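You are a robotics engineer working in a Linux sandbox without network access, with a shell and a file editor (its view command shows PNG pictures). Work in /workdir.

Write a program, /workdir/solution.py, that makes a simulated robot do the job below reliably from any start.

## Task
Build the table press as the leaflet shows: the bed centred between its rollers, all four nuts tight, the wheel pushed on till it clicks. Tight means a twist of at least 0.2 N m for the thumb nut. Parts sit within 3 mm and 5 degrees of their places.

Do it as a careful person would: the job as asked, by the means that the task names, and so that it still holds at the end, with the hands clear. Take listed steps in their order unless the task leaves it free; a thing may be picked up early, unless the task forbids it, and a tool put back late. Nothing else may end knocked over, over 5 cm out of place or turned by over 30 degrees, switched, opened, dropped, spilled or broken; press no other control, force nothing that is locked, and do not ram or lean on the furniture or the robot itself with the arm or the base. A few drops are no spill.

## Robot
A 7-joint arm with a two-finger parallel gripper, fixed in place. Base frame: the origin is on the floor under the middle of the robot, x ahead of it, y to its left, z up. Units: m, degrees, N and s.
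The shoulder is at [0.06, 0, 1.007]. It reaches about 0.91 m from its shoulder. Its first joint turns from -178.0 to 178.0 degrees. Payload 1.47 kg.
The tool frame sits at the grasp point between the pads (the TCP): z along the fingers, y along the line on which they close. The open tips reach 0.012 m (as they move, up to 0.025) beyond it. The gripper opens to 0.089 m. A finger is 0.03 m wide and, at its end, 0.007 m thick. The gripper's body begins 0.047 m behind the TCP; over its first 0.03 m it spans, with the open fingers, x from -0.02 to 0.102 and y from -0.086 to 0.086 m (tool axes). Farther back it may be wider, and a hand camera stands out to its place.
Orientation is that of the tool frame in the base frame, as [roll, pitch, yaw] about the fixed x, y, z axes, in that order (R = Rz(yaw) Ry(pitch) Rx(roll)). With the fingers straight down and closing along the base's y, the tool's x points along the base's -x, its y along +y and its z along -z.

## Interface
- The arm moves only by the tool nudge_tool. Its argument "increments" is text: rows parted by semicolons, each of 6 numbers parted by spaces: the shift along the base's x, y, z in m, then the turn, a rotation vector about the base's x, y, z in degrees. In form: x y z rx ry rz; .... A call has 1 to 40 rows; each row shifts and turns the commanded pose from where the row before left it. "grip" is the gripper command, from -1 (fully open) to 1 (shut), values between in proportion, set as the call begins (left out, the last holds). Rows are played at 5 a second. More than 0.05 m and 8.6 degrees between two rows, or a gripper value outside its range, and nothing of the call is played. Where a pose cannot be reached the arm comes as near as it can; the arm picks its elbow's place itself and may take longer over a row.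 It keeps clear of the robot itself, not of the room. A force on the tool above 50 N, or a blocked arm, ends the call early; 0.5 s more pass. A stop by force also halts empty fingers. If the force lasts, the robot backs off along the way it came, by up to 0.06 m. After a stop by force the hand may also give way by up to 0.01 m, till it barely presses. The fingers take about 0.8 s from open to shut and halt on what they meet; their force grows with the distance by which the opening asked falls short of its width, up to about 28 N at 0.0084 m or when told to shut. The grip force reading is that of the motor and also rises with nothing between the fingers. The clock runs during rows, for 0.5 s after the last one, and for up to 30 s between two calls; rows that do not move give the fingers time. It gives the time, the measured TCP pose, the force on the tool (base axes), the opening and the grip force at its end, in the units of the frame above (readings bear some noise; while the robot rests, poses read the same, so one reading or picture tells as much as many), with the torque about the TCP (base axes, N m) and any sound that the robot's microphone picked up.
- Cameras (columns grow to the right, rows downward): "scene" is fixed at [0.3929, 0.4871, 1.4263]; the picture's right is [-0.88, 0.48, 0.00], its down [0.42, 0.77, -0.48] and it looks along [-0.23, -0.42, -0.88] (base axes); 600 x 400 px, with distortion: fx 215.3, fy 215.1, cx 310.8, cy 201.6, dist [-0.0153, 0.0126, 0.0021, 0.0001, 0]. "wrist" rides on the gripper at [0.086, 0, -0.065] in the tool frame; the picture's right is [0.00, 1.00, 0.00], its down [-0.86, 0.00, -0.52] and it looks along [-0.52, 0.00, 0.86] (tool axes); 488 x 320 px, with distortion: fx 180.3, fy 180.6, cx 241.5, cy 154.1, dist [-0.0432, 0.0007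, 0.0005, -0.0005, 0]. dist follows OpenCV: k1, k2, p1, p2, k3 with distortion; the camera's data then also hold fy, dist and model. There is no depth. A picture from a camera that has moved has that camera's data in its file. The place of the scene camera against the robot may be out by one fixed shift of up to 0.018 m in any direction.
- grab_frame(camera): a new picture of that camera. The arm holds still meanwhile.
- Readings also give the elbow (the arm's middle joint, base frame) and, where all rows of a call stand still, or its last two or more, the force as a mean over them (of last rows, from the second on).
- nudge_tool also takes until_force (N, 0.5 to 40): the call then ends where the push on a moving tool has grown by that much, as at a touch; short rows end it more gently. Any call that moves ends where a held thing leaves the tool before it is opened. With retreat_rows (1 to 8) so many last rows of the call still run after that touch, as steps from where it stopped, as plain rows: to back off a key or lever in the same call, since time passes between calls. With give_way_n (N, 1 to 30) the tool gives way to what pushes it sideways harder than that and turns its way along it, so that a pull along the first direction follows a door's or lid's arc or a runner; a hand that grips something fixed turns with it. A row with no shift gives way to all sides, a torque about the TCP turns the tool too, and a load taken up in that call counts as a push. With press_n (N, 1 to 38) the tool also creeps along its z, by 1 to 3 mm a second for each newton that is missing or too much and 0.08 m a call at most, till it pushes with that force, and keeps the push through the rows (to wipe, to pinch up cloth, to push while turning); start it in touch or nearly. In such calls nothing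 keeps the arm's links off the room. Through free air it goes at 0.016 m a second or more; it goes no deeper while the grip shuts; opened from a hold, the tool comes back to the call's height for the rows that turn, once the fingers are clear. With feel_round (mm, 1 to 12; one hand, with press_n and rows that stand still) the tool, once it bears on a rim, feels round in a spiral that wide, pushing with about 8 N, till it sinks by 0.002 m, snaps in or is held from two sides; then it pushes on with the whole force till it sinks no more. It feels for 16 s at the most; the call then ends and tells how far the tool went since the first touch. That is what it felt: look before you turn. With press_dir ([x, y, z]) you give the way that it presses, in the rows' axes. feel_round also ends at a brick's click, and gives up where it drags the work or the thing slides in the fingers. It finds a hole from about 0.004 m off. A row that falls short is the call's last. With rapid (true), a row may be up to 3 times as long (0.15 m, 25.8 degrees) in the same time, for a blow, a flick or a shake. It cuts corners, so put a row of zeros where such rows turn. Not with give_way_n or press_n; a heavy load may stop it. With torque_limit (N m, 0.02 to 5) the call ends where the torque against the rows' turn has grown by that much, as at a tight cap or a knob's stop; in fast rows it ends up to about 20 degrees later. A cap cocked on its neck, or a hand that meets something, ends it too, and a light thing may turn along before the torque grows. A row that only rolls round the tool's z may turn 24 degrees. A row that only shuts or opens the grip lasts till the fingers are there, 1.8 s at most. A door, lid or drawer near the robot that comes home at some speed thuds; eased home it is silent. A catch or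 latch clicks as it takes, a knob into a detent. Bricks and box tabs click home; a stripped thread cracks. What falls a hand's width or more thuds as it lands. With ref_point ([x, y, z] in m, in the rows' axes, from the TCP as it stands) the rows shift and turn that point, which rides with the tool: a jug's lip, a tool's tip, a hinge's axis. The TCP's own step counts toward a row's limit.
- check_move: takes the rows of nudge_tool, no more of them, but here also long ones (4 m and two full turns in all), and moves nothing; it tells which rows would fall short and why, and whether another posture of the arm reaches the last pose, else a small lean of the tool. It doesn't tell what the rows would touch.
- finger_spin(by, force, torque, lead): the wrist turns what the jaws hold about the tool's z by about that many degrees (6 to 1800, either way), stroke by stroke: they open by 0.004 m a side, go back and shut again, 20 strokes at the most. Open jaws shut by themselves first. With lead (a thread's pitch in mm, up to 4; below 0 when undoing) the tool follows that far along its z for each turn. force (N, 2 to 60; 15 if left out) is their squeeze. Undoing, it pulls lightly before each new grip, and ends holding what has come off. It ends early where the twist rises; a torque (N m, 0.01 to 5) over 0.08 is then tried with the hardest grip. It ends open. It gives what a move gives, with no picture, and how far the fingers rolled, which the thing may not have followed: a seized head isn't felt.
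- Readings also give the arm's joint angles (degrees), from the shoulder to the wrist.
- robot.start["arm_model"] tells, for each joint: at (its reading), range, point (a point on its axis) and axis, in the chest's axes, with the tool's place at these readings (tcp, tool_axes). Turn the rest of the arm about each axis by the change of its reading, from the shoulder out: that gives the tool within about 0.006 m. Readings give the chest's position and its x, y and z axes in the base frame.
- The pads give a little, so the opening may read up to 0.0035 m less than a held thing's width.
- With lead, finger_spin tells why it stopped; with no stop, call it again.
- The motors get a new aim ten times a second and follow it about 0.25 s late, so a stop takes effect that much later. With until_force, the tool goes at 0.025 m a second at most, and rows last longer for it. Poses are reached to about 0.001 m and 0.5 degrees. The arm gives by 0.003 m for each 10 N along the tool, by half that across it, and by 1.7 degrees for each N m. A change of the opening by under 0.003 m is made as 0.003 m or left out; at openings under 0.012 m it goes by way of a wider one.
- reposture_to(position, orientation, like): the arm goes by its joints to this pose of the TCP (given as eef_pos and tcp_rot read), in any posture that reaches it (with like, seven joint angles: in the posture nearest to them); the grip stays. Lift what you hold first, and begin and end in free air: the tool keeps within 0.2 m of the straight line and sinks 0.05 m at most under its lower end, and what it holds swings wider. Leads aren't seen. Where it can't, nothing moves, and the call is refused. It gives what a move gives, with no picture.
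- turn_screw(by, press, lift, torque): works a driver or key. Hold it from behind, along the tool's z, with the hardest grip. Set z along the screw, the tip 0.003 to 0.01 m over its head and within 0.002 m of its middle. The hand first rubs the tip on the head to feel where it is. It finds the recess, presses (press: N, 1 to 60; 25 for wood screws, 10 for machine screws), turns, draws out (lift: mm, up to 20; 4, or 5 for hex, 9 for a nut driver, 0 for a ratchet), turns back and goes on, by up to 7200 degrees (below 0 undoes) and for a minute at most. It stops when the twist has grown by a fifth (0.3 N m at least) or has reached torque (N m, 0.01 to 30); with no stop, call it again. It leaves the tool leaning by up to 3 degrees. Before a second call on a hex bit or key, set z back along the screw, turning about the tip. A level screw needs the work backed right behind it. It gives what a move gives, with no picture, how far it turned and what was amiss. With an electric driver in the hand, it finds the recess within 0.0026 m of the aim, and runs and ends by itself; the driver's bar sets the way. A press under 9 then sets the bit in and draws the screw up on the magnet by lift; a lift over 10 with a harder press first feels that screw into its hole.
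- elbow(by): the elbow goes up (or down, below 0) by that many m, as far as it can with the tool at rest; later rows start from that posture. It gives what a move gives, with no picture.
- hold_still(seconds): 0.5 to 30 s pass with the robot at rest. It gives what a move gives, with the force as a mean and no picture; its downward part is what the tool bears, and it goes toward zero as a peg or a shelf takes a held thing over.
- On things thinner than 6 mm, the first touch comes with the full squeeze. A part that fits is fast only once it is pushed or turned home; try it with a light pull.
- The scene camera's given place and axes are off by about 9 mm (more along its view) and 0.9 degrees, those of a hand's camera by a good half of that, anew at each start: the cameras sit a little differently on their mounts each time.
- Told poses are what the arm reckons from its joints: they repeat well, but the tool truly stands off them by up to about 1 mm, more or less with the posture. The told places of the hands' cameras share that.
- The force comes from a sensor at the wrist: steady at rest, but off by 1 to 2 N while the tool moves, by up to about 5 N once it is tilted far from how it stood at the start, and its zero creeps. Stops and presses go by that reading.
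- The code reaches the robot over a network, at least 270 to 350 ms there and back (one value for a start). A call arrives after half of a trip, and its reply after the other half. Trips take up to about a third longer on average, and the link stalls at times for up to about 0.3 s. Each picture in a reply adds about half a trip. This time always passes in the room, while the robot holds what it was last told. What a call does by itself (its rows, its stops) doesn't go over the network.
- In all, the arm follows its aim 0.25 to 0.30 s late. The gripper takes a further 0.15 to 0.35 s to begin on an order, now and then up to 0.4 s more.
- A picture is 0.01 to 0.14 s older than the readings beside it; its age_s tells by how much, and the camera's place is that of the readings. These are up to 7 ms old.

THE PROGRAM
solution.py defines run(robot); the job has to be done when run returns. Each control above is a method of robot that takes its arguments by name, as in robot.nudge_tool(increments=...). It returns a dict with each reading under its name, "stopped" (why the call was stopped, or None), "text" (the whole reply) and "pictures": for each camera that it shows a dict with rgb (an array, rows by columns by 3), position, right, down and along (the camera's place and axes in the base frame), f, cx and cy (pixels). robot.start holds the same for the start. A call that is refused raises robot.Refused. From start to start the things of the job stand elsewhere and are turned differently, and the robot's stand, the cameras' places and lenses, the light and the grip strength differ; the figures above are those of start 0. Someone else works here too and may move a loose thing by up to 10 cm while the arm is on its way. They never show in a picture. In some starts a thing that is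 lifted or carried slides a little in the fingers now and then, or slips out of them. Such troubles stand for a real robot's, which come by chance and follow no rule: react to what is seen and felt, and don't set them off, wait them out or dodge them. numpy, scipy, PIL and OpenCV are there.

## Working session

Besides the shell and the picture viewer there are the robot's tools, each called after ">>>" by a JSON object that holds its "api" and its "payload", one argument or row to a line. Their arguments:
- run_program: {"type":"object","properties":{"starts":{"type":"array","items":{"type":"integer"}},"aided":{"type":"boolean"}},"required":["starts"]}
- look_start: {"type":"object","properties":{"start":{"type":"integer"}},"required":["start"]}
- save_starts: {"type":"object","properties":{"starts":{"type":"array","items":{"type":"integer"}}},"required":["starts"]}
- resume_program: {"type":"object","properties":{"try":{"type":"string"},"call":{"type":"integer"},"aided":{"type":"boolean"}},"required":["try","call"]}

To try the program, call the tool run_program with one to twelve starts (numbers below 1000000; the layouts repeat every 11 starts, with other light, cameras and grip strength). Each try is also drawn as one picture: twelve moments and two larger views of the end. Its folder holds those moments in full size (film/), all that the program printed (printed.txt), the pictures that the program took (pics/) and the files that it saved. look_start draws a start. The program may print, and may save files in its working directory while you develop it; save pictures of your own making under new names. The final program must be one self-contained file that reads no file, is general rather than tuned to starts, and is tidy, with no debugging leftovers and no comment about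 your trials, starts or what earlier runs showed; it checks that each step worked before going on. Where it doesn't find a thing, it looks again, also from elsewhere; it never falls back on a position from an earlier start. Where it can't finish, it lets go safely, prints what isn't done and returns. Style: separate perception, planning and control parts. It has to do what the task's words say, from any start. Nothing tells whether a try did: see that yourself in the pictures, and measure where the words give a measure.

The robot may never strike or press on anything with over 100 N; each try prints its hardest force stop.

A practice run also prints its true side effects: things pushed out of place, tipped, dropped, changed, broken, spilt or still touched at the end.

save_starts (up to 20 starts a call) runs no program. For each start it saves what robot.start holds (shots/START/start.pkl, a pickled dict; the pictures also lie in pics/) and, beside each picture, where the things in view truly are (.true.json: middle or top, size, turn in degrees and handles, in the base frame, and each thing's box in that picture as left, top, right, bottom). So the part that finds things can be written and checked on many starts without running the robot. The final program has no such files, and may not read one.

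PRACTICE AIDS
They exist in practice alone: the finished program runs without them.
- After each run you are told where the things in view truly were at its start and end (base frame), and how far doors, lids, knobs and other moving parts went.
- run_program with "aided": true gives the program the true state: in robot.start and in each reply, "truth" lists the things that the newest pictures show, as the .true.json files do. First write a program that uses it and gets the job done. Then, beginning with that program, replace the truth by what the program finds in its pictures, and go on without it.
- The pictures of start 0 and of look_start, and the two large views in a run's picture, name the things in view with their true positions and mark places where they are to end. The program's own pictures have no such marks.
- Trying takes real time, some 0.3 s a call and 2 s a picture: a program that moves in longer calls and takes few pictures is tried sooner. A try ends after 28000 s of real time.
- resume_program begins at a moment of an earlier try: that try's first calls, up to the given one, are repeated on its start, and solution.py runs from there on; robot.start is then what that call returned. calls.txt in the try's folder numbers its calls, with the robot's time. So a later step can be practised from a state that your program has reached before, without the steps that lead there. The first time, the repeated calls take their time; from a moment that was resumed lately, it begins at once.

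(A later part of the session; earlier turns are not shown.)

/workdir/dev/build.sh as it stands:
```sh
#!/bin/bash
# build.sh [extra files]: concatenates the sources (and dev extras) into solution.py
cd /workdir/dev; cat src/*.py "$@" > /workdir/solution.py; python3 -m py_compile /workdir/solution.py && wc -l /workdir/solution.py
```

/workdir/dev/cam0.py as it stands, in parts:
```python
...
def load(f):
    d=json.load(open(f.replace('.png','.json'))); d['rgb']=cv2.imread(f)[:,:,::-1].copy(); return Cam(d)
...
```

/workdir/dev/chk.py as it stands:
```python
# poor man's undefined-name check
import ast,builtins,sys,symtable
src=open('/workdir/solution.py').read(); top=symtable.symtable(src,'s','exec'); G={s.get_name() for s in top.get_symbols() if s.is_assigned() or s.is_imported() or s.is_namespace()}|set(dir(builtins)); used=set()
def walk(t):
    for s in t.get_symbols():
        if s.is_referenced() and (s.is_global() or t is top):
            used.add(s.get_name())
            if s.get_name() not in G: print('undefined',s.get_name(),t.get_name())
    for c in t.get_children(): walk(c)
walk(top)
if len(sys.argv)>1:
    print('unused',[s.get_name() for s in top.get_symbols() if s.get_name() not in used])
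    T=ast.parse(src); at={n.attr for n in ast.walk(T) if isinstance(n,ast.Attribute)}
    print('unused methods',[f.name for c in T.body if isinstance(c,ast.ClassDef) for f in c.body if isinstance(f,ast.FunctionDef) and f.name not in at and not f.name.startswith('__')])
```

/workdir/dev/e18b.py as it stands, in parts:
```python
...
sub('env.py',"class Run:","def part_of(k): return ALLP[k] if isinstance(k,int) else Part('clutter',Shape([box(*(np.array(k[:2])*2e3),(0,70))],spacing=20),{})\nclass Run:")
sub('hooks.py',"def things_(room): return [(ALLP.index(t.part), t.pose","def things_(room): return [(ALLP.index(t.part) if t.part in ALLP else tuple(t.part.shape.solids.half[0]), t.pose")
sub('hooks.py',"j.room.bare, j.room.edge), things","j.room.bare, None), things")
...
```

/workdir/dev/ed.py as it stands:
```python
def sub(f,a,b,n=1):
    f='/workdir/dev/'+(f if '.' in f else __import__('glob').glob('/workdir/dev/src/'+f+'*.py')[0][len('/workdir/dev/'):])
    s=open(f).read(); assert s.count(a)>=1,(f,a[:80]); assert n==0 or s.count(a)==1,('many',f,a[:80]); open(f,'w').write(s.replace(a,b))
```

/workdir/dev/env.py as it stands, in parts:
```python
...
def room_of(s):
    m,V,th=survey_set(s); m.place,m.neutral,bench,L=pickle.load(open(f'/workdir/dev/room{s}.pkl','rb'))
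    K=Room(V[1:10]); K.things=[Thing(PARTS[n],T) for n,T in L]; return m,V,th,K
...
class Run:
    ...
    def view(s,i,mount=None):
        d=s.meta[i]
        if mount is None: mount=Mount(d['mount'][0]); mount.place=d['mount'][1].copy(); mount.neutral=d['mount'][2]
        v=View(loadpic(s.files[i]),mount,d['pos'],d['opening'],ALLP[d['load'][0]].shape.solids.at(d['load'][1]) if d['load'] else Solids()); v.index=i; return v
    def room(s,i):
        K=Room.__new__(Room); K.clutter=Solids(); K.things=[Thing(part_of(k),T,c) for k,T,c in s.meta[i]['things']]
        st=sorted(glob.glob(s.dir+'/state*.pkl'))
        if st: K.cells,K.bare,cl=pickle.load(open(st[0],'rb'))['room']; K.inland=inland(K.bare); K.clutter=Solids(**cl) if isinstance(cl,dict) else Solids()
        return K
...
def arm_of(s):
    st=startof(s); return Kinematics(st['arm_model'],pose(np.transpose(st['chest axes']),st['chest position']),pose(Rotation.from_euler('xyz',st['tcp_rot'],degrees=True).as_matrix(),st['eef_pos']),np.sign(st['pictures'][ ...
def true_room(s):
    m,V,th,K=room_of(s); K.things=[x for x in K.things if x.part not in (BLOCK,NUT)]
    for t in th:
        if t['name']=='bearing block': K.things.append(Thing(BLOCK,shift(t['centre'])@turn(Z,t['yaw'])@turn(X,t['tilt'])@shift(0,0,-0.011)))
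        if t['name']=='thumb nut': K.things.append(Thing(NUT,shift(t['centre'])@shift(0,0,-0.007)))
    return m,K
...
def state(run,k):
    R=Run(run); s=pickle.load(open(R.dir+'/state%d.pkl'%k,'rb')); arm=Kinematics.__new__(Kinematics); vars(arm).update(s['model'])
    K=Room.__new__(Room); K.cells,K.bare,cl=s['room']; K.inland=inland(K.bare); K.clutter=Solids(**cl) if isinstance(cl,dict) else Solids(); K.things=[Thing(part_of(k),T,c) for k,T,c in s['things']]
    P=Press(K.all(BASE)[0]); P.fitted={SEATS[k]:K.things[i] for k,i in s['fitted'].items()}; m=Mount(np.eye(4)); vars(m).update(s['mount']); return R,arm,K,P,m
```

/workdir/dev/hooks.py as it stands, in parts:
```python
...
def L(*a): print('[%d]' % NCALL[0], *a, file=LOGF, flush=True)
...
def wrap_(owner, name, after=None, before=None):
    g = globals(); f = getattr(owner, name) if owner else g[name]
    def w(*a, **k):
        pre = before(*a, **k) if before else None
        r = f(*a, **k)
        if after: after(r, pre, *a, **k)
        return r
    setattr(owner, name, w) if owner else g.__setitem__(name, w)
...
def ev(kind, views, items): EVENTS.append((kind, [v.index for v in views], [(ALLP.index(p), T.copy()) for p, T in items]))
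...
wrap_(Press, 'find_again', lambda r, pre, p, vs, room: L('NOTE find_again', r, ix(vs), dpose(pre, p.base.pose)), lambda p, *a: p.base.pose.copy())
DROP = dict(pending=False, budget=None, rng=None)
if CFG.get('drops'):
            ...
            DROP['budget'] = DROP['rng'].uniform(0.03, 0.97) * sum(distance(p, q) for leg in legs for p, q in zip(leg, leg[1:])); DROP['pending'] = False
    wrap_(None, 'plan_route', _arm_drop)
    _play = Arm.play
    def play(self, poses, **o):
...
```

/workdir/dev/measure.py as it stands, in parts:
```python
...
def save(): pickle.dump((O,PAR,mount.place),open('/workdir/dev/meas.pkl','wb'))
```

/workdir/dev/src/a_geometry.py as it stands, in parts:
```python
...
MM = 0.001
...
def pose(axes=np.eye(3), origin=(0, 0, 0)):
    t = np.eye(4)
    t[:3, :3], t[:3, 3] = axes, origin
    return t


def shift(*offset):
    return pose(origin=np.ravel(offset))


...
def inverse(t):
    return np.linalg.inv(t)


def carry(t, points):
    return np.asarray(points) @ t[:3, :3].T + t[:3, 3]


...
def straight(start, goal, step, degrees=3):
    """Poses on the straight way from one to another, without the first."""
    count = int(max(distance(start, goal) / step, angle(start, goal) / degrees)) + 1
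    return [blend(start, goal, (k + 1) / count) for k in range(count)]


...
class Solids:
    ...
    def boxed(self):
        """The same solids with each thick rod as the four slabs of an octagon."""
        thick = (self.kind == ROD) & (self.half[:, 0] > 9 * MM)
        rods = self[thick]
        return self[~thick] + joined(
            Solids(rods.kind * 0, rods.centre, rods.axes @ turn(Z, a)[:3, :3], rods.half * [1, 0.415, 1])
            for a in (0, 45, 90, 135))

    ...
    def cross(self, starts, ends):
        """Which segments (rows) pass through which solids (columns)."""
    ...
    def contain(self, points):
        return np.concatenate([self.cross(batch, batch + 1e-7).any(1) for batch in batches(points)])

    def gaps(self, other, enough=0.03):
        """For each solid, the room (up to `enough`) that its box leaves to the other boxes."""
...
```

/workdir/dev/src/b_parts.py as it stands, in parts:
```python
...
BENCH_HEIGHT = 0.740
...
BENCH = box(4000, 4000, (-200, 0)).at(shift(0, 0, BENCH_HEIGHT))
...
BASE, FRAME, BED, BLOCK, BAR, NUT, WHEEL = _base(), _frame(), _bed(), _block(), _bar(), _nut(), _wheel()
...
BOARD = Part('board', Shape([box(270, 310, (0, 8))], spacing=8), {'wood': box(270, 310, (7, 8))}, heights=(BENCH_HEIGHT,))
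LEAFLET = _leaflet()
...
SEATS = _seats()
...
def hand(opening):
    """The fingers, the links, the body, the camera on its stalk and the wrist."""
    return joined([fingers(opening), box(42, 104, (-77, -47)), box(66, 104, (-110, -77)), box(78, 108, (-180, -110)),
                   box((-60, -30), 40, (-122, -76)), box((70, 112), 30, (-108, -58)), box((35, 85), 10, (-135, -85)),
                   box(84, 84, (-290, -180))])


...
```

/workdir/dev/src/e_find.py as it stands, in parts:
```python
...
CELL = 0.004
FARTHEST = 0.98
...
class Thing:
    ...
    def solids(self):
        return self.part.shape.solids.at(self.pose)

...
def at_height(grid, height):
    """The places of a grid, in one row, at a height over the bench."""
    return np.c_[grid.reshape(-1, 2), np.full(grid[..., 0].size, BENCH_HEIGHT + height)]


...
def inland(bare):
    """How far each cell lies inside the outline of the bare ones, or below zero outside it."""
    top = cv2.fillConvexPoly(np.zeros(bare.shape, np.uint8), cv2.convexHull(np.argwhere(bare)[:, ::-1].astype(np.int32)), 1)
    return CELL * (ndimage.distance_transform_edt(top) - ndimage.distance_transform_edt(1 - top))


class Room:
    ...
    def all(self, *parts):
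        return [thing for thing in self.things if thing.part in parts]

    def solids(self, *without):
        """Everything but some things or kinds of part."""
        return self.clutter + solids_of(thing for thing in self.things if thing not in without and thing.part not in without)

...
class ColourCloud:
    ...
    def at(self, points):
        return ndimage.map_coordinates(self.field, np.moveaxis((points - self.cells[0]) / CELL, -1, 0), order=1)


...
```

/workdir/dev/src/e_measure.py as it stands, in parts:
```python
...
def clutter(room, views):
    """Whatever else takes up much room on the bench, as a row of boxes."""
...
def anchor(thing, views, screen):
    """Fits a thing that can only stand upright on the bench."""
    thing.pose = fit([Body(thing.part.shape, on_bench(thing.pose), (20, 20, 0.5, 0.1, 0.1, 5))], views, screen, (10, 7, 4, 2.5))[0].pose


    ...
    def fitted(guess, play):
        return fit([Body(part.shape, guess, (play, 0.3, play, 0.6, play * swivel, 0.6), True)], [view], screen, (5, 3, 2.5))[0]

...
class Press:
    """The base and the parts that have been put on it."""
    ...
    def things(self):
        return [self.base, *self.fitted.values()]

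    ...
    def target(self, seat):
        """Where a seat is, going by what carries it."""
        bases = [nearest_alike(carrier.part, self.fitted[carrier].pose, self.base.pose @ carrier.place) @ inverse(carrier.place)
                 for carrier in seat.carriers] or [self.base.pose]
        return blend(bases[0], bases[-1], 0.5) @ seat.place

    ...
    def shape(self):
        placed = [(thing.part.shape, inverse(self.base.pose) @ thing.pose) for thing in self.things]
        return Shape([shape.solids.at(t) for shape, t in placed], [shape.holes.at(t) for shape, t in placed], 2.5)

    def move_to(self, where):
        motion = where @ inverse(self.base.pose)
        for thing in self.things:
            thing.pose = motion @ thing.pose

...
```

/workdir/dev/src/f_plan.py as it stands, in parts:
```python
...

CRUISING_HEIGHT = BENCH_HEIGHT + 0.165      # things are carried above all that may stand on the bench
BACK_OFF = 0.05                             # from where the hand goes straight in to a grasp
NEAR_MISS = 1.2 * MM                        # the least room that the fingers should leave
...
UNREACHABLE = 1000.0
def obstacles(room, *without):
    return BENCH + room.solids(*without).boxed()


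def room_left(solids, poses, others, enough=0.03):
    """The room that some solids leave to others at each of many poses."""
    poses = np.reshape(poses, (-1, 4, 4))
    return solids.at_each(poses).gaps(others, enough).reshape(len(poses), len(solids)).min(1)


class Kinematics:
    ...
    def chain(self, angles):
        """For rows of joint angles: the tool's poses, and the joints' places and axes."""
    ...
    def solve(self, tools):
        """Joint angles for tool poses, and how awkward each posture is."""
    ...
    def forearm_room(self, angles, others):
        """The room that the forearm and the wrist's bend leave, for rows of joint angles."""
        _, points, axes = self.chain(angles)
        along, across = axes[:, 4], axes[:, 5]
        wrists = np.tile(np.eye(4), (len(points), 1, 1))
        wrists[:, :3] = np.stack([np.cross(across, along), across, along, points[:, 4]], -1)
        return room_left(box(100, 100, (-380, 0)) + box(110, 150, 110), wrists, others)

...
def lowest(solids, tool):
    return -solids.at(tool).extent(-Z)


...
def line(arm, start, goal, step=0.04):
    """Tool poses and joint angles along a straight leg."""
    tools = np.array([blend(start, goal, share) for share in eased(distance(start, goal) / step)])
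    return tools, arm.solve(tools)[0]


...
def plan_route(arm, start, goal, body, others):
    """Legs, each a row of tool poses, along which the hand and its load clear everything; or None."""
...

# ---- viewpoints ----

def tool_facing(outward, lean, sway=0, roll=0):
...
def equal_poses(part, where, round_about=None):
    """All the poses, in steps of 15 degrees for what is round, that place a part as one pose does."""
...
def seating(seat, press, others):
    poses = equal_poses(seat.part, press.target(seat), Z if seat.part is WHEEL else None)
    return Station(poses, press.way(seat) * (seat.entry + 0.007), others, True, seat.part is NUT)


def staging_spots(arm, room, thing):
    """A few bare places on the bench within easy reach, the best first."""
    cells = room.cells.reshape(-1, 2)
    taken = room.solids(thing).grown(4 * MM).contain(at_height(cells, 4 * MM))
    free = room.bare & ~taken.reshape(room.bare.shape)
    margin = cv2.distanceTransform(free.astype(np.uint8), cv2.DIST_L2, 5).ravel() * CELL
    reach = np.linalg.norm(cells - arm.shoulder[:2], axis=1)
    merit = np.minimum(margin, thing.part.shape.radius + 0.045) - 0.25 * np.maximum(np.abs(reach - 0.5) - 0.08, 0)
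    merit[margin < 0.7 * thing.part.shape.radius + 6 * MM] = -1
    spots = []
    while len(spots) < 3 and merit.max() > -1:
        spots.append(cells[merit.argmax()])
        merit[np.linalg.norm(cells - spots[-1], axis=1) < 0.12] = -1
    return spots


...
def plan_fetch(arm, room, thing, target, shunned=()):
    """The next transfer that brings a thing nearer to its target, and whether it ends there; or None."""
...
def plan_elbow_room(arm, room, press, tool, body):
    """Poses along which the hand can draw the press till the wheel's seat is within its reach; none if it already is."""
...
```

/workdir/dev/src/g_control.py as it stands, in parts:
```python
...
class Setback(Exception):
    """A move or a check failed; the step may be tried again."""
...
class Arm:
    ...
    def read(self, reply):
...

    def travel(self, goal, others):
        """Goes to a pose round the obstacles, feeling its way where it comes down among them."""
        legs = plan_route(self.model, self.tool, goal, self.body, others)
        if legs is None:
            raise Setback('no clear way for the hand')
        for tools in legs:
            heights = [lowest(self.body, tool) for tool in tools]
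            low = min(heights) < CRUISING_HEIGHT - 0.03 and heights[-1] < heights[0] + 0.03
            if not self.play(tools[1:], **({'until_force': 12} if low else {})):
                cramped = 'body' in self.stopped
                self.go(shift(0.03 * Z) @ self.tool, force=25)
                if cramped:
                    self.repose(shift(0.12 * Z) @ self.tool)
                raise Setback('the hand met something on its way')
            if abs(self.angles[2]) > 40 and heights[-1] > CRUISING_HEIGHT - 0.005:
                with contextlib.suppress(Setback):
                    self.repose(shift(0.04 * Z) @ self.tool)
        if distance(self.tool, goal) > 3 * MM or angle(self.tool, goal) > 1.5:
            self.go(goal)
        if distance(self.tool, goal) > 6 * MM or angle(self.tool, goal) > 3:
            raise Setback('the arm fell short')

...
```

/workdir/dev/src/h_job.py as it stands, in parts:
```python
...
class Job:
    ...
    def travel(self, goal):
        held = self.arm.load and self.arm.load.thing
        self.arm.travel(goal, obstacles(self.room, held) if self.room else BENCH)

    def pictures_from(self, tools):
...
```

View /workdir/pics/a.png

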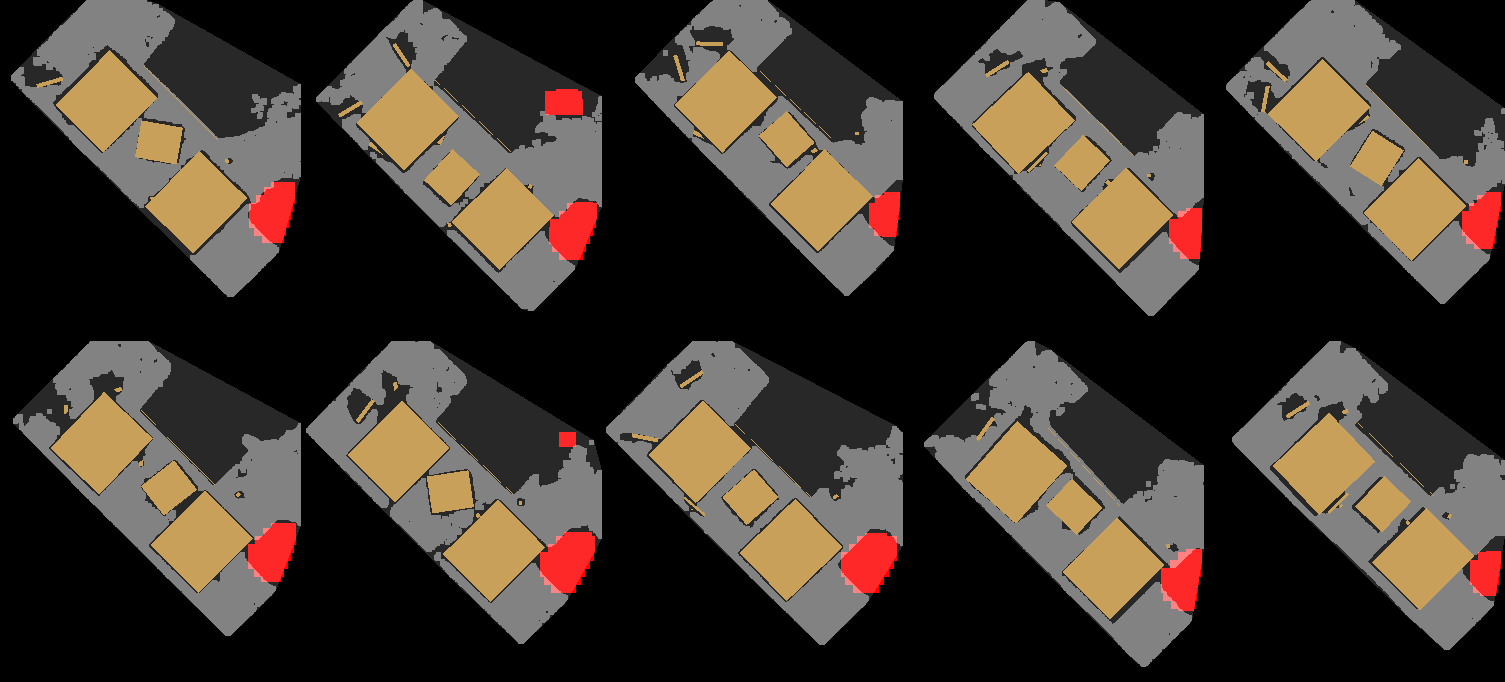

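```bash
cd /workdir/runs; ls | tr '\n' ' '; echo; grep -H "has been moved\|find_again\|slipped out\|SEARCHED" 0{14,15,16,17,18,19,20,21,22}_*/log.txt 2>/dev/null | cut -c1-170 | head -50; grep -H "recognise" 02[0-3]_*/log.txt | awk '{ if (match($0,/moved \[[^]]*\]/)) { s=substr($0,RSTART+7,RLENGTH-8); n=split(s,a," "); d=sqrt(a[1]^2+a[2]^2); if (d>15) print substr($0,1,150) } }' | head -30
```

```text
002_start6 003_start6 004_start6 005_start6 006_start6 007_start6 008_start9 009_start0 009_start1 009_start10 009_start2 009_start3 009_start4 009_start5 009_start6 009_start7 009_start8 009_start9 010_start8 011_start8 012_start8 013_start0 014_start0 015_start0 016_start0 017_start0 018_start0 019_start1 019_start3 019_start4 019_start5 019_start6 019_start7 019_start8 019_start9 020_start0 021_start2 022_start22 022_start23 022_start24 022_start25 022_start28 022_start32 023_start0 023_start1 023_start24 023_start3 023_start4 023_start5 023_start6 023_start7 
016_start0/log.txt:[277] SEARCHED bearing block [696.55 407.95 751.38] 0.46
017_start0/log.txt:[275] SEARCHED bearing block [696.17 408.33 751.07] 0.49
019_start1/log.txt:[432] SEARCHED star wheel [700.04 135.5  764.77] -> star wheel [669.96 144.45 764.9 ]
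019_start3/log.txt:[401] SETBACK the bridge bar slipped out of the fingers
019_start3/log.txt:[418] SEARCHED bridge bar [418.53 483.62 790.75] -> bridge bar [419.28 482.19 760.31]
019_start7/log.txt:[299] SETBACK the bearing block has been moved
022_start22/log.txt:[96] SETBACK the side frame slipped out of the fingers
022_start23/log.txt:[52] SETBACK the side frame slipped out of the fingers
022_start24/log.txt:[339] SEARCHED bearing block [797.91 450.08 752.32] -> bearing block [798.54 448.88 751.76]
022_start24/log.txt:[359] SEARCHED bearing block [798.54 448.88 751.76] -> bearing block [798.12 449.11 751.57]
022_start24/log.txt:[379] SEARCHED bearing block [798.12 449.11 751.57] -> bearing block [798.28 449.07 751.58]
022_start24/log.txt:[399] SEARCHED bearing block [798.28 449.07 751.58] -> bearing block [798.24 449.31 751.58]
022_start24/log.txt:[564] SEARCHED bearing block [516.99 425.5  804.67] -> bearing block [798.16 449.4  751.49]
022_start24/log.txt:[584] SEARCHED bearing block [798.16 449.4  751.49] -> bearing block [798.19 449.4  751.36]
022_start24/log.txt:[604] SEARCHED bearing block [798.19 449.4  751.36] -> bearing block [798.17 449.22 751.59]
022_start28/log.txt:[593] SETBACK the star wheel slipped out of the fingers
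022_start28/log.txt:[617] SEARCHED star wheel [540.76 298.98 910.32] -> star wheel [634.3  342.24 757.29]
023_start0/log.txt:[85] recognise bed True v27,28,29,30 score 0.73 at [222.31 550.2  773.31] up [ 0.2  -0.03  0.98] moved [ 10.43 -17.32   1.7 ] TRUE 
023_start1/log.txt:[208] recognise side frame True v56,57,58,59 score 0.57 at [ 694.52 -109.35  753.9 ] up [1. 0. 0.] moved [  6.42  22.01 -70.12] TRU
023_start1/log.txt:[1042] recognise thumb nut True v345 score 0.53 at [816.4  536.41 757.99] up [-0.11  0.92  0.38] moved [31.31 -4.84  9.99] TRUE d[-
023_start1/log.txt:[1075] recognise thumb nut True v354,355,356 score 0.41 at [851.38 557.24 807.62] up [0.98 0.   0.17] moved [32.75 11.43 57.38] TRU
023_start24/log.txt:[1096] recognise star wheel True v290,291,292,293 score 0.51 at [341.93 371.16 757.1 ] up [-0. -0.  1.] moved [-18.    42.76 -26.2
023_start3/log.txt:[80] recognise bed True v27,28,29,30 score 0.65 at [251.54 474.93 771.22] up [ 0. -0.  1.] moved [-16.55  -7.24  -0.25] TRUE d[ 0 -
023_start3/log.txt:[914] recognise bridge bar True v246,247,248,249 score 0.41 at [404.66 328.99 766.81] up [-0.18 -0.01  0.98] moved [ -9.73 -13.81  
023_start3/log.txt:[1115] recognise thumb nut True v313,314,315,316 score 0.50 at [524.42 275.44 815.1 ] up [-0.14  0.76 -0.64] moved [13.29 17.51 46.
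023_start4/log.txt:[87] recognise bridge bar True v27,28,29,30 score 0.53 at [426.98 453.56 752.98] up [ 0. -0.  1.] moved [ 34.81 -34.51  -4.84] TRUE
023_start4/log.txt:[213] recognise bearing block True v61,62,63,64 score 0.53 at [611.92 282.7  759.33] up [0. 0. 1.] moved [29.71 10.27 -3.39] TRUE d
```

```bash
cd /workdir/runs; grep -n -B6 -A12 "\[432\] SEARCHED" 019_start1/log.txt | grep -v "  \. " | cut -c1-200; echo; grep -n -B6 -A12 "\[299\] SETBACK" 019_start7/log.txt | grep -v "  \. "| cut -c1-200; grep "stock" 019_start1/log.txt | cut -c1-700; cat ../dev/ev.sh ../dev/lg.sh
```

```text
484-[432] recognise star wheel True v105,106,107 score 0.57 at [669.96 144.45 764.9 ] up [-0. -0.  1.] moved [ 0.3   0.21 -0.03]
485:[432] SEARCHED star wheel [700.04 135.5  764.77] -> star wheel [669.96 144.45 764.9 ]
489-[438] recognise star wheel True v108,109,110 score 0.58 at [669.74 144.55 764.84] up [-0. -0.  1.] moved [-0.22  0.11 -0.06]
490-[438] plan star wheel final cost 6.0 w28 tip [  0. -12.  14.] lean 45/60 0.7s
496-[444] still_there v111 [ 0.13 -0.21 -0.31 -0.11  0.05  0.02]

332-[294] plan bearing block final cost 1.0 w23 tip [ 0.  0. 14.] lean 15/15 0.3s
337-[299] still_there v74 None
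338:[299] SETBACK the bearing block has been moved
344-[306] follow v75,76 True [-0.01  0.39 -0.11  0.32 -0.06  0.03] z 739.7
[19] stock True leaflet 0.72 [517 571] | base 0.49 [383 272] | board 0.85 [586 106] | board 0.57 [205 504] | bed 0.73 [213 495] | frame 0.59 [-20 542] | frame 0.55 [184 764] | wheel 0.60 [700 135] | roller 0.54 [546  81] | roller 0.50 [490  39] | bar 0.55 [ 94 377] | bar 0.48 [356 453] | nut 0.79 [616 101] | nut 0.79 [665  52] | nut 0.78 [626 189] | nut 0.75 [592 153] | block 0.51 [375  79] | block 0.43 [693 236]
#!/bin/bash
# ev.sh RUN [from] [to]: drop events
awk -F'[][]' -v a=${2:-0} -v b=${3:-99999} '/^\[/{ok=($2>=a&&$2<=b)} ok' /workdir/runs/$1/log.txt | grep -E 'DROP|SETBACK|SEARCHED|STAGED|GAVE|Error|SEATED' | grep -v -e 'slipped out' -e 'press is not' -e 'fell short' -e refused -e 'tries in' | python3 -c "
import sys,re
out=[]
for l in sys.stdin:
    l=re.sub(r'SEARCHED .* -> ','FOUND ',l.strip()).replace('NOTE ','')
    l=re.sub(r'(\d{2,})\.\d*',r'\1',l); l=re.sub(r'\s+',' ',l).replace('[ ','[').replace(' ]',']').replace('.]',']').replace('. ',' ')
    for a in ('side ','bearing ','bridge ','thumb ','star ','the ','plan '): l=l.replace(a,'')
    if 'SEATED' in l: l='OK '+l.split()[2]
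    out.append(re.sub(r' tip \[[^]]*\]','',l))
print(' ; '.join(out))"
#!/bin/bash
# lg.sh RUN [from] [to] [mode]: b=brief, m=medium, c=calls, a=all
f=$(ls -d /workdir/runs/$1*|head -1)/log.txt
awk -F'[][]' -v a=${2:-0} -v b=${3:-99999} '/^\[/{ok=($2>=a&&$2<=b)} ok' $f | sed 's/the force on the tool changed by as much as was asked.*/TOUCH/; s/mean force:/mf/; s/until_force/uf/' | case ${4:-b} in
 b) grep -E '===|SETBACK|FELT|BINDS|SEARCHED|SLID|SEATED|STAGED|False|finge|click|sound|Error|end real|NOTE' ;;
 m) grep -v -e '  \. nudge' -e '  \. repos' -e '^  ' ;;
 c) grep '  \. ' ;;
 a) cat ;;
esac | cut -c1-${5:-170}
```

```bash
cd /workdir/dev; cat > e19.py <<'E'
from ed import sub
sub('f_','''# ---- viewpoints ----
''','''def safest_track(arm, room, thing, start, goal):
    """Spots from one to another, over which a thing that slips has the least fall and stays at hand."""
    cells, radius = room.cells[::3, ::3], thing.part.shape.radius
    spots, below = at_height(cells, 0), room.solids(thing, BOARD)
    tall = sum(below.cross(spots + height * Z, spots + Z).any(1) for height in (0.01, 0.04, 0.07, 0.1)).reshape(cells.shape[:2])
    tall = ndimage.gaussian_filter(ndimage.maximum_filter(1.0 * tall, 2 * int(radius / (4 * CELL)) + 3), 1.2)
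    brink = np.maximum(0.05 + radius / 2 - room.inland[::3, ::3], 0)
    remote = np.maximum(np.abs(np.linalg.norm(cells - arm.shoulder[:2], axis=-1) - 0.52) - 0.2, 0)
    risk = 1 + 2 * tall + 100 * brink + 40 * remote
    first, last = (np.unravel_index(np.linalg.norm(cells - end[:2], axis=-1).argmin(), risk.shape) for end in (start, goal))
    steps, total = list(itertools.product((-1, 0, 1), repeat=2)), np.full(risk.shape, np.inf)
    total[last] = 0
    for _ in total:
        total = np.min([np.roll(total, step, (0, 1)) + risk * np.hypot(*step) for step in steps], axis=0)
    track = [first]
    while track[-1] != last:
        track.append(min((tuple(np.add(track[-1], step) % len(total)) for step in steps), key=total.__getitem__))
    smooth = ndimage.gaussian_filter1d(cells[tuple(np.transpose(track))], 1.5, axis=0, mode='nearest')
    return np.vstack([start[:2], smooth[1:-1], goal[:2]])


def plan_carry(arm, room, thing, start, goal, body):
    """One leg along which a thing in the fingers keeps close over what is below it; or None."""
    others, middle = obstacles(room, thing), carry(inverse(start), thing.middle)
    track = safest_track(arm, room, thing, thing.middle, carry(goal, middle))
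    first, last = arm.solve([start, goal])[0]
    count = max(2 * len(track), int(np.abs(last - first).max() / 2))
    tools, along = arm.chain(np.linspace(first, last, count))[0], np.arange(count) * 6 * MM
    tools[:, :2, 3] = ndimage.zoom(track, (count / len(track), 1), order=1, mode='nearest') - (tools[:, :3, :3] @ middle)[:, :2]
    ends = room_left(body, np.array([start, goal]), others) - 1 * MM
    margins = np.minimum(CARRYING_ROOM, np.minimum(ends[0] + 0.5 * along, ends[1] + 0.5 * along[::-1]))
    needed = np.full(count, BENCH_HEIGHT + 0.4)
    for step in 0.2 / 2 ** np.arange(8):
        tools[:, 2, 3] = needed - step
        needed -= step * (room_left(body, tools, others) >= margins)
    needed[[0, -1]] = start[2, 3], goal[2, 3]
    tools[:, 2, 3] = (needed - 2 * np.abs(along[:, None] - along)).max(1)
    tools = np.array([start, *straight(start, tools[0], 0.01), *tools[1:-1], *straight(goal, tools[-1], 0.01)[::-1], goal])
    angles, awkward = arm.solve(tools)
    clear = room_left(body, tools, others).min() > min(0.008, *ends - 1 * MM) and arm.forearm_room(angles, others).min() > 0.007
    return [tools] if clear and awkward.max() < UNREACHABLE and np.abs(np.diff(angles, axis=0)).max() < 30 else None


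# ---- viewpoints ----
''')
sub('f_','''CRUISING_HEIGHT = BENCH_HEIGHT + 0.165      # things are carried above all that may stand on the bench
''','''CRUISING_HEIGHT = BENCH_HEIGHT + 0.165      # the hand travels above all that may stand on the bench
CARRYING_ROOM = 0.02                        # but it keeps a load this close over what is below
''')
sub('f_','''    merit = np.minimum(margin, thing.part.shape.radius + 0.045) - 0.25 * np.maximum(np.abs(reach - 0.5) - 0.08, 0)
''','''    merit = np.minimum(margin, thing.part.shape.radius + 0.045) - 0.25 * np.maximum(np.abs(reach - 0.5) - 0.08, 0)
    merit -= 0.3 * np.maximum(thing.part.shape.radius + 0.06 - room.inland.ravel(), 0)
''')
sub('g_','''    def travel(self, goal, others):
        """Goes to a pose round the obstacles, feeling its way where it comes down among them."""
        legs = plan_route(self.model, self.tool, goal, self.body, others)
        if legs is None:
            raise Setback('no clear way for the hand')
        for tools in legs:
            heights = [lowest(self.body, tool) for tool in tools]
            low = min(heights) < CRUISING_HEIGHT - 0.03 and heights[-1] < heights[0] + 0.03
''','''    def travel(self, legs, goal):
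        """Goes along some legs to a pose, feeling its way where it is down among things."""
        for tools in legs:
            heights = [lowest(self.body, tool) for tool in tools]
            low = min(heights) < CRUISING_HEIGHT - 0.03 and (self.load or heights[-1] < heights[0] + 0.03)
''')
sub('h_','''        held = self.arm.load and self.arm.load.thing
        self.arm.travel(goal, obstacles(self.room, held) if self.room else BENCH)
''','''        arm, room, held = self.arm, self.room, self.arm.load and self.arm.load.thing
        legs = held and plan_carry(arm.model, room, held, arm.tool, goal, arm.body)
        legs = legs or plan_route(arm.model, arm.tool, goal, arm.body, obstacles(room, held) if room else BENCH)
        if legs is None:
            raise Setback('no clear way for the hand')
        arm.travel(legs, goal)
''')
sub('hooks.py',"    wrap_(None, 'plan_route', _arm_drop)\n","    wrap_(None, 'plan_route', _arm_drop); wrap_(None, 'plan_carry', _arm_drop)\n")
sub('hooks.py',"DROP = dict(pending","wrap_(None, 'plan_carry', lambda r, pre, *a: L('carry', len(r[0])) if r else L('NOTE carried high'))\nDROP = dict(pending")
E
python3 e19.py; ./build.sh hooks.py; python3 chk.py
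cat > t34.py <<'E'
exec(open('/workdir/dev/env.py').read())
import PIL.Image as I
ims=[]
for s in map(int,sys.argv[1:]):
    m,V,th,_=room_of(s); m,K=true_room(s); arm=arm_of(s)
    for t in K.all(LEAFLET,BOARD): anchor(t,V[1:10],K.solids(t,BOARD))
    K.clutter=clutter(K,V[1:10])
    P=Press(K.all(BASE)[0]); out=[]; t0=time.time(); tc=0
    im=np.dstack([K.bare*50+(K.inland>0)*40]*3).astype(np.uint8); c=at_height(K.cells,0.004)
    im[K.solids().contain(c).reshape(K.bare.shape)]=(120,100,60); im[K.solids().contain(at_height(K.cells,0.012)).reshape(K.bare.shape)]=(200,200,200)
    im=cv2.resize(im,None,fx=2,fy=2,interpolation=cv2.INTER_NEAREST)
    for seat in SEATS:
        x=min((t for t in K.all(seat.part) if t not in P.things),key=lambda t:np.linalg.norm(t.middle-P.base.middle)); w=''
        for _ in range(4):
            tr,fin=plan_fetch(arm,K,x,seating(seat,P,obstacles(K,x)))
            way=P.way(seat); x.pose=shift(tr.lift)@tr.source; start=x.pose@tr.grasp
            goal=shift(seat.entry*way+(0.025*Z if seat.part is not WHEEL else 0.009*way) if fin else 0.035*Z)@tr.target@tr.grasp
            body=hand(tr.hold.width)+x.part.shape.solids.at(inverse(tr.grasp)).boxed()
            t1=time.time(); legs=plan_carry(arm,K,x,start,goal,body); tc=max(tc,time.time()-t1)
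            if legs:
                W=legs[0]@inverse(tr.grasp); mid=W[:,:3,:3]@x.part.shape.middle+W[:,:3,3]; h=np.array([lowest(x.part.shape.solids,T) for T in W])-BENCH_HEIGHT
                ds=np.linalg.norm(np.diff(mid,axis=0),axis=1); w+='%.0fcm/h%.0f '%(ds.sum()*100,(h[1:]@ds)/ds.sum()*1e3)
                px=((mid[:,:2]+FARTHEST)/CELL*2).round().astype(int)
                for a,b,hh in zip(px,px[1:],h): cv2.line(im,tuple(map(int,a)),tuple(map(int,b)),(int(min(255,hh*1700)),int(max(0,255-hh*1700)),80),1)
            else: w+='HIGH '
            if fin: break
            x.pose=tr.target
        x.pose=P.target(seat); P.fitted[seat]=x; out.append(seat.part.name.split()[-1][:3]+' '+w)
        if seat is SEATS[0]:
            path=plan_elbow_room(arm,K,P,tr.target@tr.grasp,hand(0.016))
            if path: P.move_to(path[-1]); out.append('DRAG')
    print(s,'|'.join(out),'%.0fs %.1fs'%(time.time()-t0,tc),flush=True)
    ims.append(im[400:940,420:][::-1])
I.fromarray(np.hstack(ims)).save('/workdir/pics/a.png')
E
python3 t34.py 0 2 4
```

```text
2632 /workdir/solution.py
0 fra 44cm/h89 |fra 78cm/h71 |rol 42cm/h84 |bed 44cm/h99 |rol 39cm/h84 |blo 47cm/h67 |blo 33cm/h66 |bar 33cm/h70 |bar 89cm/h65 |nut 32cm/h86 |nut 24cm/h89 |nut 69cm/h70 |nut 64cm/h64 |whe HIGH  31s 0.2s
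2 fra 73cm/h81 |fra 56cm/h65 |rol 50cm/h69 |bed 38cm/h113 |rol 43cm/h93 |blo 29cm/h27 14cm/h46 34cm/h74 |blo 49cm/h27 42cm/h68 |bar 76cm/h54 |bar 42cm/h63 |nut 68cm/h62 |nut 78cm/h74 |nut 32cm/h78 |nut 42cm/h64 |whe 83cm/h41  52s 0.2s
4 fra 64cm/h72 |fra 62cm/h60 |rol 43cm/h93 |bed 36cm/h109 |rol 39cm/h110 |blo 36cm/h88 |blo 52cm/h28 17cm/h95 |bar 25cm/h86 |bar 32cm/h98 |nut 27cm/h86 |nut 51cm/h81 |nut 38cm/h65 |nut 64cm/h78 |whe 39cm/h29  16s 0.2s
```

View /workdir/pics/a.png

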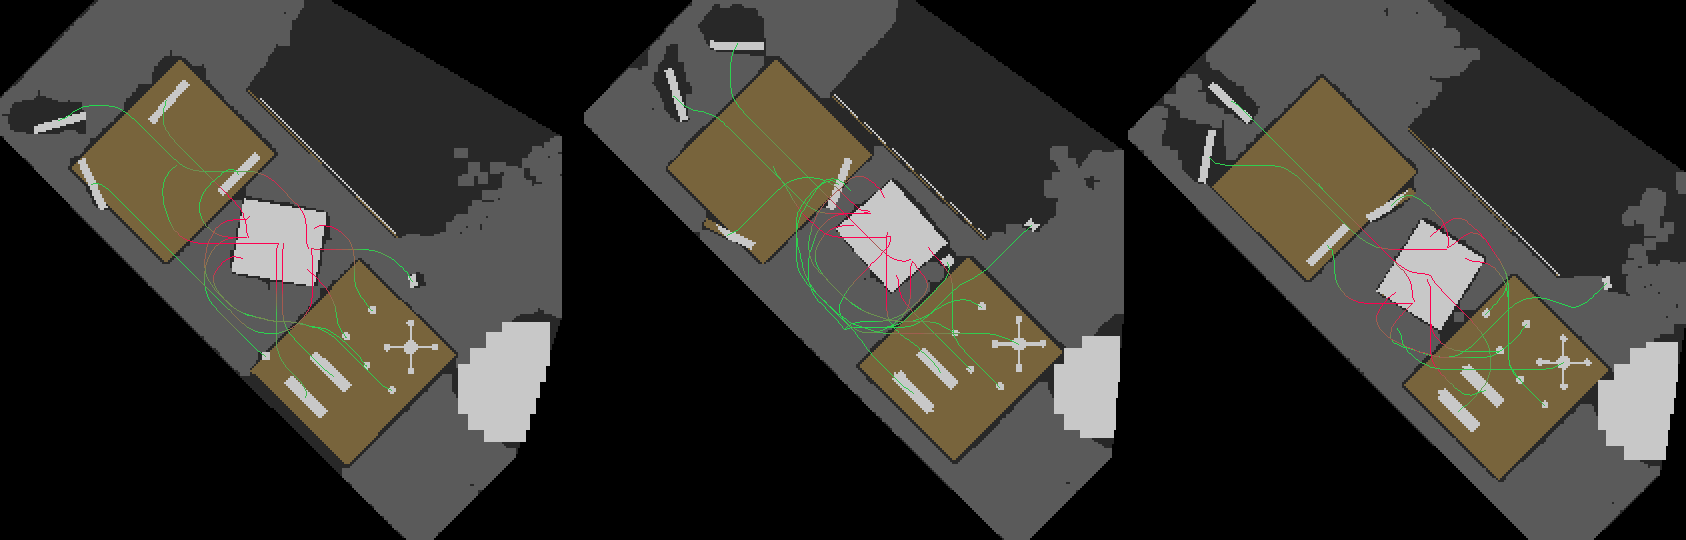

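```bash
cd /workdir/dev; sed -i "s|^ims=\[\]|ims=[]; exec(open('src/f_plan.py').read().replace('''    return [tools] if clear and''','''    if not (clear and awkward.max() < UNREACHABLE and np.abs(np.diff(angles, axis=0)).max() < 30): print('  why',thing.part.name,(ends*1e3).round(1),round(room_left(body, tools, others).min()*1e3,1),room_left(body, tools, others).argmin(),len(tools),arm.forearm_room(angles, others).min().round(3),np.flatnonzero(awkward>999),np.abs(np.diff(angles, axis=0)).max().round())\\\\n    return [tools] if clear and'''))|" t34.py; (python3 t34.py 0 1 3 5 6 > /tmp/a.txt 2>&1 &  python3 t34.py 7 8 9 10 > /tmp/b.txt 2>&1; wait); cat /tmp/a.txt /tmp/b.txt
```

```text
  why star wheel [28.7  8.8] 9.8 53 54 0.03 [31 32 33 34 35 36 37 38 39 40 41 42 43 44 45 46 47 48 49] 9.0
0 fra 44cm/h89 |fra 78cm/h71 |rol 42cm/h84 |bed 44cm/h99 |rol 39cm/h84 |blo 47cm/h67 |blo 33cm/h66 |bar 33cm/h70 |bar 89cm/h65 |nut 32cm/h86 |nut 24cm/h89 |nut 69cm/h70 |nut 64cm/h64 |whe HIGH  32s 0.2s
1 fra 65cm/h70 |fra 73cm/h52 |rol 35cm/h99 |bed 36cm/h113 |rol 34cm/h103 |blo 53cm/h57 |blo 56cm/h60 |bar 28cm/h86 |bar 37cm/h75 |nut 38cm/h70 |nut 83cm/h64 |nut 35cm/h69 |nut 57cm/h68 |whe 63cm/h66  14s 0.2s
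3 fra 62cm/h65 |DRAG|fra 59cm/h76 |rol 38cm/h93 |bed 33cm/h122 |rol 41cm/h88 |blo 35cm/h78 |blo 42cm/h67 |bar 41cm/h27 65cm/h62 |bar 23cm/h95 |nut 58cm/h73 |nut 36cm/h74 |nut 43cm/h79 |nut 40cm/h68 |whe 52cm/h62  35s 0.2s
5 fra 52cm/h54 |fra 72cm/h56 |rol 42cm/h93 |bed 39cm/h98 |rol 40cm/h103 |blo 62cm/h42 75cm/h64 |blo 51cm/h64 |bar 28cm/h110 |bar 30cm/h92 |nut 41cm/h79 |nut 59cm/h75 |nut 37cm/h71 |nut 54cm/h80 |whe 58cm/h44  16s 0.2s
6 fra 52cm/h65 |fra 60cm/h65 |rol 44cm/h78 |bed 39cm/h125 |rol 44cm/h79 |blo 54cm/h59 |blo 32cm/h76 |bar 32cm/h76 |bar 87cm/h70 |nut 38cm/h78 |nut 25cm/h86 |nut 67cm/h64 |nut 61cm/h65 |whe 29cm/h27 57cm/h29  18s 0.2s
7 fra 63cm/h69 |DRAG|fra 74cm/h60 |rol 36cm/h90 |bed 35cm/h103 |rol 34cm/h102 |blo 52cm/h79 |blo 50cm/h63 |bar 83cm/h67 61cm/h54 |bar 29cm/h110 |nut 43cm/h82 |nut 29cm/h79 |nut 79cm/h57 |nut 51cm/h62 |whe 31cm/h33  57s 0.2s
  why bearing block [29.  22.2] 20.0 15 72 0.03 [51 52 53 54 55 56 57 58 59 60 61 62 63 64 65 66] 16.0
8 fra 51cm/h71 |fra 61cm/h69 |rol 46cm/h85 |bed 33cm/h109 |rol 44cm/h98 |blo 46cm/h29 HIGH |blo 57cm/h50 |bar 25cm/h112 |bar 27cm/h117 |nut 36cm/h73 |nut 45cm/h81 |nut 38cm/h70 |nut 101cm/h62 |whe 45cm/h28  15s 0.2s
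  why bearing block [ 9.1 19.6] 10.1 0 63 0.03 [33 34 35 36 37 38 39 40 41 42 43 44 45 46 47 48 49 50 51] 14.0
9 fra 55cm/h65 |fra 52cm/h77 |rol 44cm/h88 |bed 32cm/h107 |rol 39cm/h97 |blo HIGH |blo 55cm/h69 |bar 24cm/h114 |bar 27cm/h86 |nut 33cm/h78 |nut 56cm/h78 |nut 37cm/h74 |nut 58cm/h80 |whe 75cm/h56  13s 0.2s
  why bearing block [17. 29.] 18.0 0 142 0.03 [47 48 49 50 51 52 53 56 57 58 59 60 61 62 63 64 65 66 67 68 69 70 71 72 73 74 75 76 77 78 79 80 81 82 83 84 85 86 87] 11.0
10 fra 42cm/h80 |fra 77cm/h57 |rol 57cm/h74 |bed 35cm/h109 |rol 44cm/h84 |blo 66cm/h62 |blo HIGH 86cm/h51 |bar 25cm/h85 |bar 58cm/h64 |nut 28cm/h83 |nut 28cm/h84 |nut 85cm/h67 |nut 75cm/h58 |whe 25cm/h30  16s 0.2s
```

```bash
cd /workdir/dev; python3 - <<'E'
s=open('src/f_plan.py').read()
i=s.index('def plan_carry('); j=s.index('# ---- viewpoints')
s=s[:i]+'''def skimming(tools, body, others):
    """A row of tool poses, each sunk or raised till the hand and its load keep close over what is below."""
    start, goal, tools, along = tools[0], tools[-1], tools.copy(), np.arange(len(tools)) * 6 * MM
    ends = room_left(body, [start, goal], others) - 1 * MM
    margins = np.minimum(CARRYING_ROOM, np.minimum(ends[0] + 0.5 * along, ends[1] + 0.5 * along[::-1]))
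    needed = np.full(len(tools), BENCH_HEIGHT + 0.4)
    for step in 0.2 / 2 ** np.arange(8):
        tools[:, 2, 3] = needed - step
        needed -= step * (room_left(body, tools, others) >= margins)
    needed[[0, -1]] = start[2, 3], goal[2, 3]
    tools[:, 2, 3] = (needed - 2 * np.abs(along[:, None] - along)).max(1)
    return np.array([start, *straight(start, tools[0], 0.01), *tools[1:-1], *straight(goal, tools[-1], 0.01)[::-1], goal])


def plan_carry(arm, room, thing, start, goal, body):
    """One low leg for a thing in the fingers, as near to the safest track as the arm can keep; or None."""
    others, middle = obstacles(room, thing), carry(inverse(start), thing.middle)
    track = safest_track(arm, room, thing, thing.middle, carry(goal, middle))
    first, last = arm.solve([start, goal])[0]
    count = max(2 * len(track), int(np.abs(last - first).max() / 2))
    swung = arm.chain(np.linspace(first, last, count))[0]
    aside = ndimage.zoom(track, (count / len(track), 1), order=1, mode='nearest') - (swung @ np.r_[middle, 1])[:, :2]
    for share in (1, 0.5, 0):
        tools = skimming(np.array([shift(*share * offset, 0) for offset in aside]) @ swung, body, others)
        angles, awkward = arm.solve(tools)
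        spare = np.minimum(room_left(body, tools, others), arm.forearm_room(angles, others))
        if (spare.min() > min(0.008, *spare[[0, -1]] - 2 * MM) and awkward.max() < UNREACHABLE
                and np.abs(np.diff(angles, axis=0)).max() < 30):
            return [tools]
    return None


'''+s[j:]
open('src/f_plan.py','w').write(s)
E
sed -i "s|^ims=\[\]; exec.*|ims=[]|" t34.py;  (python3 t34.py 0 9 > /tmp/a.txt 2>&1 &  python3 t34.py 8 10 > /tmp/b.txt 2>&1; wait); cat /tmp/a.txt /tmp/b.txt; ./lg.sh 023_start4 560 600 m 200
```

```text
0 fra 44cm/h89 |fra 78cm/h71 |rol 42cm/h84 |bed 44cm/h99 |rol 39cm/h84 |blo 47cm/h67 |blo 33cm/h66 |bar 33cm/h70 |bar 89cm/h65 |nut 32cm/h86 |nut 24cm/h89 |nut 69cm/h70 |nut 64cm/h64 |whe 27cm/h30  32s 0.2s
9 fra 55cm/h65 |fra 52cm/h77 |rol 44cm/h88 |bed 32cm/h107 |rol 39cm/h97 |blo 43cm/h94 |blo 55cm/h69 |bar 24cm/h114 |bar 27cm/h86 |nut 33cm/h78 |nut 56cm/h78 |nut 37cm/h74 |nut 58cm/h80 |whe 75cm/h56  12s 0.2s
8 fra 51cm/h71 |fra 61cm/h69 |rol 46cm/h85 |bed 33cm/h109 |rol 44cm/h98 |blo 46cm/h29 43cm/h98 |blo 57cm/h50 |bar 25cm/h112 |bar 27cm/h117 |nut 36cm/h73 |nut 45cm/h81 |nut 38cm/h70 |nut 101cm/h62 |whe 45cm/h28  34s 0.2s
10 fra 42cm/h80 |fra 77cm/h57 |rol 57cm/h74 |bed 35cm/h109 |rol 44cm/h84 |blo 66cm/h62 |blo 115cm/h69 86cm/h51 |bar 25cm/h85 |bar 58cm/h64 |nut 28cm/h83 |nut 28cm/h84 |nut 85cm/h67 |nut 75cm/h58 |whe 25cm/h30  17s 0.3s
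[561] FELT True after 2 taps; shift in tool [-0.27 -0.07  2.9 ]
[564] slid in True bearing block end off goal (base axes) [-0.91 -1.42 -1.06] ang 0.3
[573] follow v163,164 True [-1.27 -0.44 -0.48  0.14  0.33  0.28] z 739.7
[573] refine bearing block v163,164 sup 0.71 off [-0.97 -2.31  0.18] -> [-0.6  -1.55  0.6 ] ang 3.1
[573] refine bearing block v163,164 sup 0.71 off [-0.97 -2.31  1.25] -> [-0.57 -1.55  0.73] ang 3.0
[573] SEATED bearing block [-0.6 -1.5  0.6] ang 3.1
[573] === seat 7 bridge bar real 1833s cpu 379s
[583] recognise bridge bar True v165,166,167 score 0.63 at [427.24 453.37 753.02] up [-0. -0.  1.] moved [ 0.5  -0.19  0.32] TRUE d[0 0 0] tilt 0
[583] plan bridge bar final cost 6.9 w16 tip [ 0. 43.  5.] lean 15/15 9.7s
[590] still_there v168 [-0.15  0.    0.3  -0.07 -0.05 -0.11]
[596] held v169 sup 0.75 n 183  d [0.39 0.17 2.31] [ 0.04 -2.42  0.25]
[596] SETBACK no clear way for the hand
[598] held v170 sup 0.78 n 191  d [ 0.06 -0.    0.3 ] [ 0.1  -0.38  0.01]
```

```bash
cd /workdir/dev; cat > t35.py <<'E'
exec(open('/workdir/dev/env.py').read())
R,arm,K,P,m=state('023_start4',7); K2=R.room(169); K.things=K2.things
v=R.view(169); ev=[e for e in R.events if e[0]=='held' and 169 in e[1]][0]; where=ev[2][0][1]
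x=min(K.all(BAR),key=lambda t:np.linalg.norm(t.pose[:3,3]-where[:3,3])); x.pose=where
body=hand(v_o:=R.meta[169]['opening'])+x.part.shape.solids.at(inverse(v.tool)@where).boxed()
others=obstacles(K,x); print(body.at(v.tool).gaps(others).round(3), arm.solve(v.tool), arm.forearm_room(arm.solve(v.tool)[0],others))
for t in K.things:
    if t is not x and body.at(v.tool).gaps(t.solids.boxed()).min()<0.02: print(t.part.name, body.at(v.tool).gaps(t.solids.boxed()).min())
seat=SEATS[7]
for T in equal_poses(BAR,P.target(seat)):
    goal=shift((seat.entry+0.025)*Z)@T@inverse(where)@v.tool
    print(arm.solve(goal), room_left(body,goal,others), plan_carry(arm,K,x,v.tool,goal,body) is not None, plan_route(arm,v.tool,goal,body,others) is not None)
E
python3 t35.py; ./lg.sh 023_start4 596 660 b 200
```

```text
[0.028 0.017 0.03  0.016 0.03  0.015 0.03  0.019 0.03  0.015 0.03  0.009 0.01  0.017 0.03  0.03  0.03  0.03  0.03  0.015 0.008 0.002] (array([[  48.2889,   56.2224,    0.    ,   57.805 ,    3.6586,   80.0174, -166.001 ]]), array([2.3763])) [0.03]
base 0.015208649201608864
side frame 0.009534099970361656
bed 0.0017964752120761263
felted roller 0.016342627248302523
bearing block 0.009387192727070275
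(array([[  31.9736,   38.3939,    0.    ,   69.8885,   15.6477,   80.1426, -121.2907]]), array([0.3728])) [0.025] False False
(array([[ 53.1909,  23.2675,   0.    ,  95.3886, -20.32  ,  60.957 ,  93.6704]]), array([0.1563])) [0.025] False False
[596] SETBACK no clear way for the hand
[603] SETBACK the bridge bar slipped out of the fingers
[628] SEARCHED bridge bar -> bridge bar [694.49 -21.88 758.61] up [-0.01  0.09  1.  ] score 0.62 TRUE d[ 0 -1 -1] tilt 5
[634] follow v180,181 False [0. 0. 0. 0. 0. 0.] z 739.7
[641] NOTE find_again False v182,183,184 [0. 0. 0. 0. 0. 0.]
[645] follow v185,186 False [0. 0. 0. 0. 0. 0.] z 739.7
[652] NOTE find_again False v187,188,189 [0. 0. 0. 0. 0. 0.]
[656] follow v190,191 False [0. 0. 0. 0. 0. 0.] z 739.7
```

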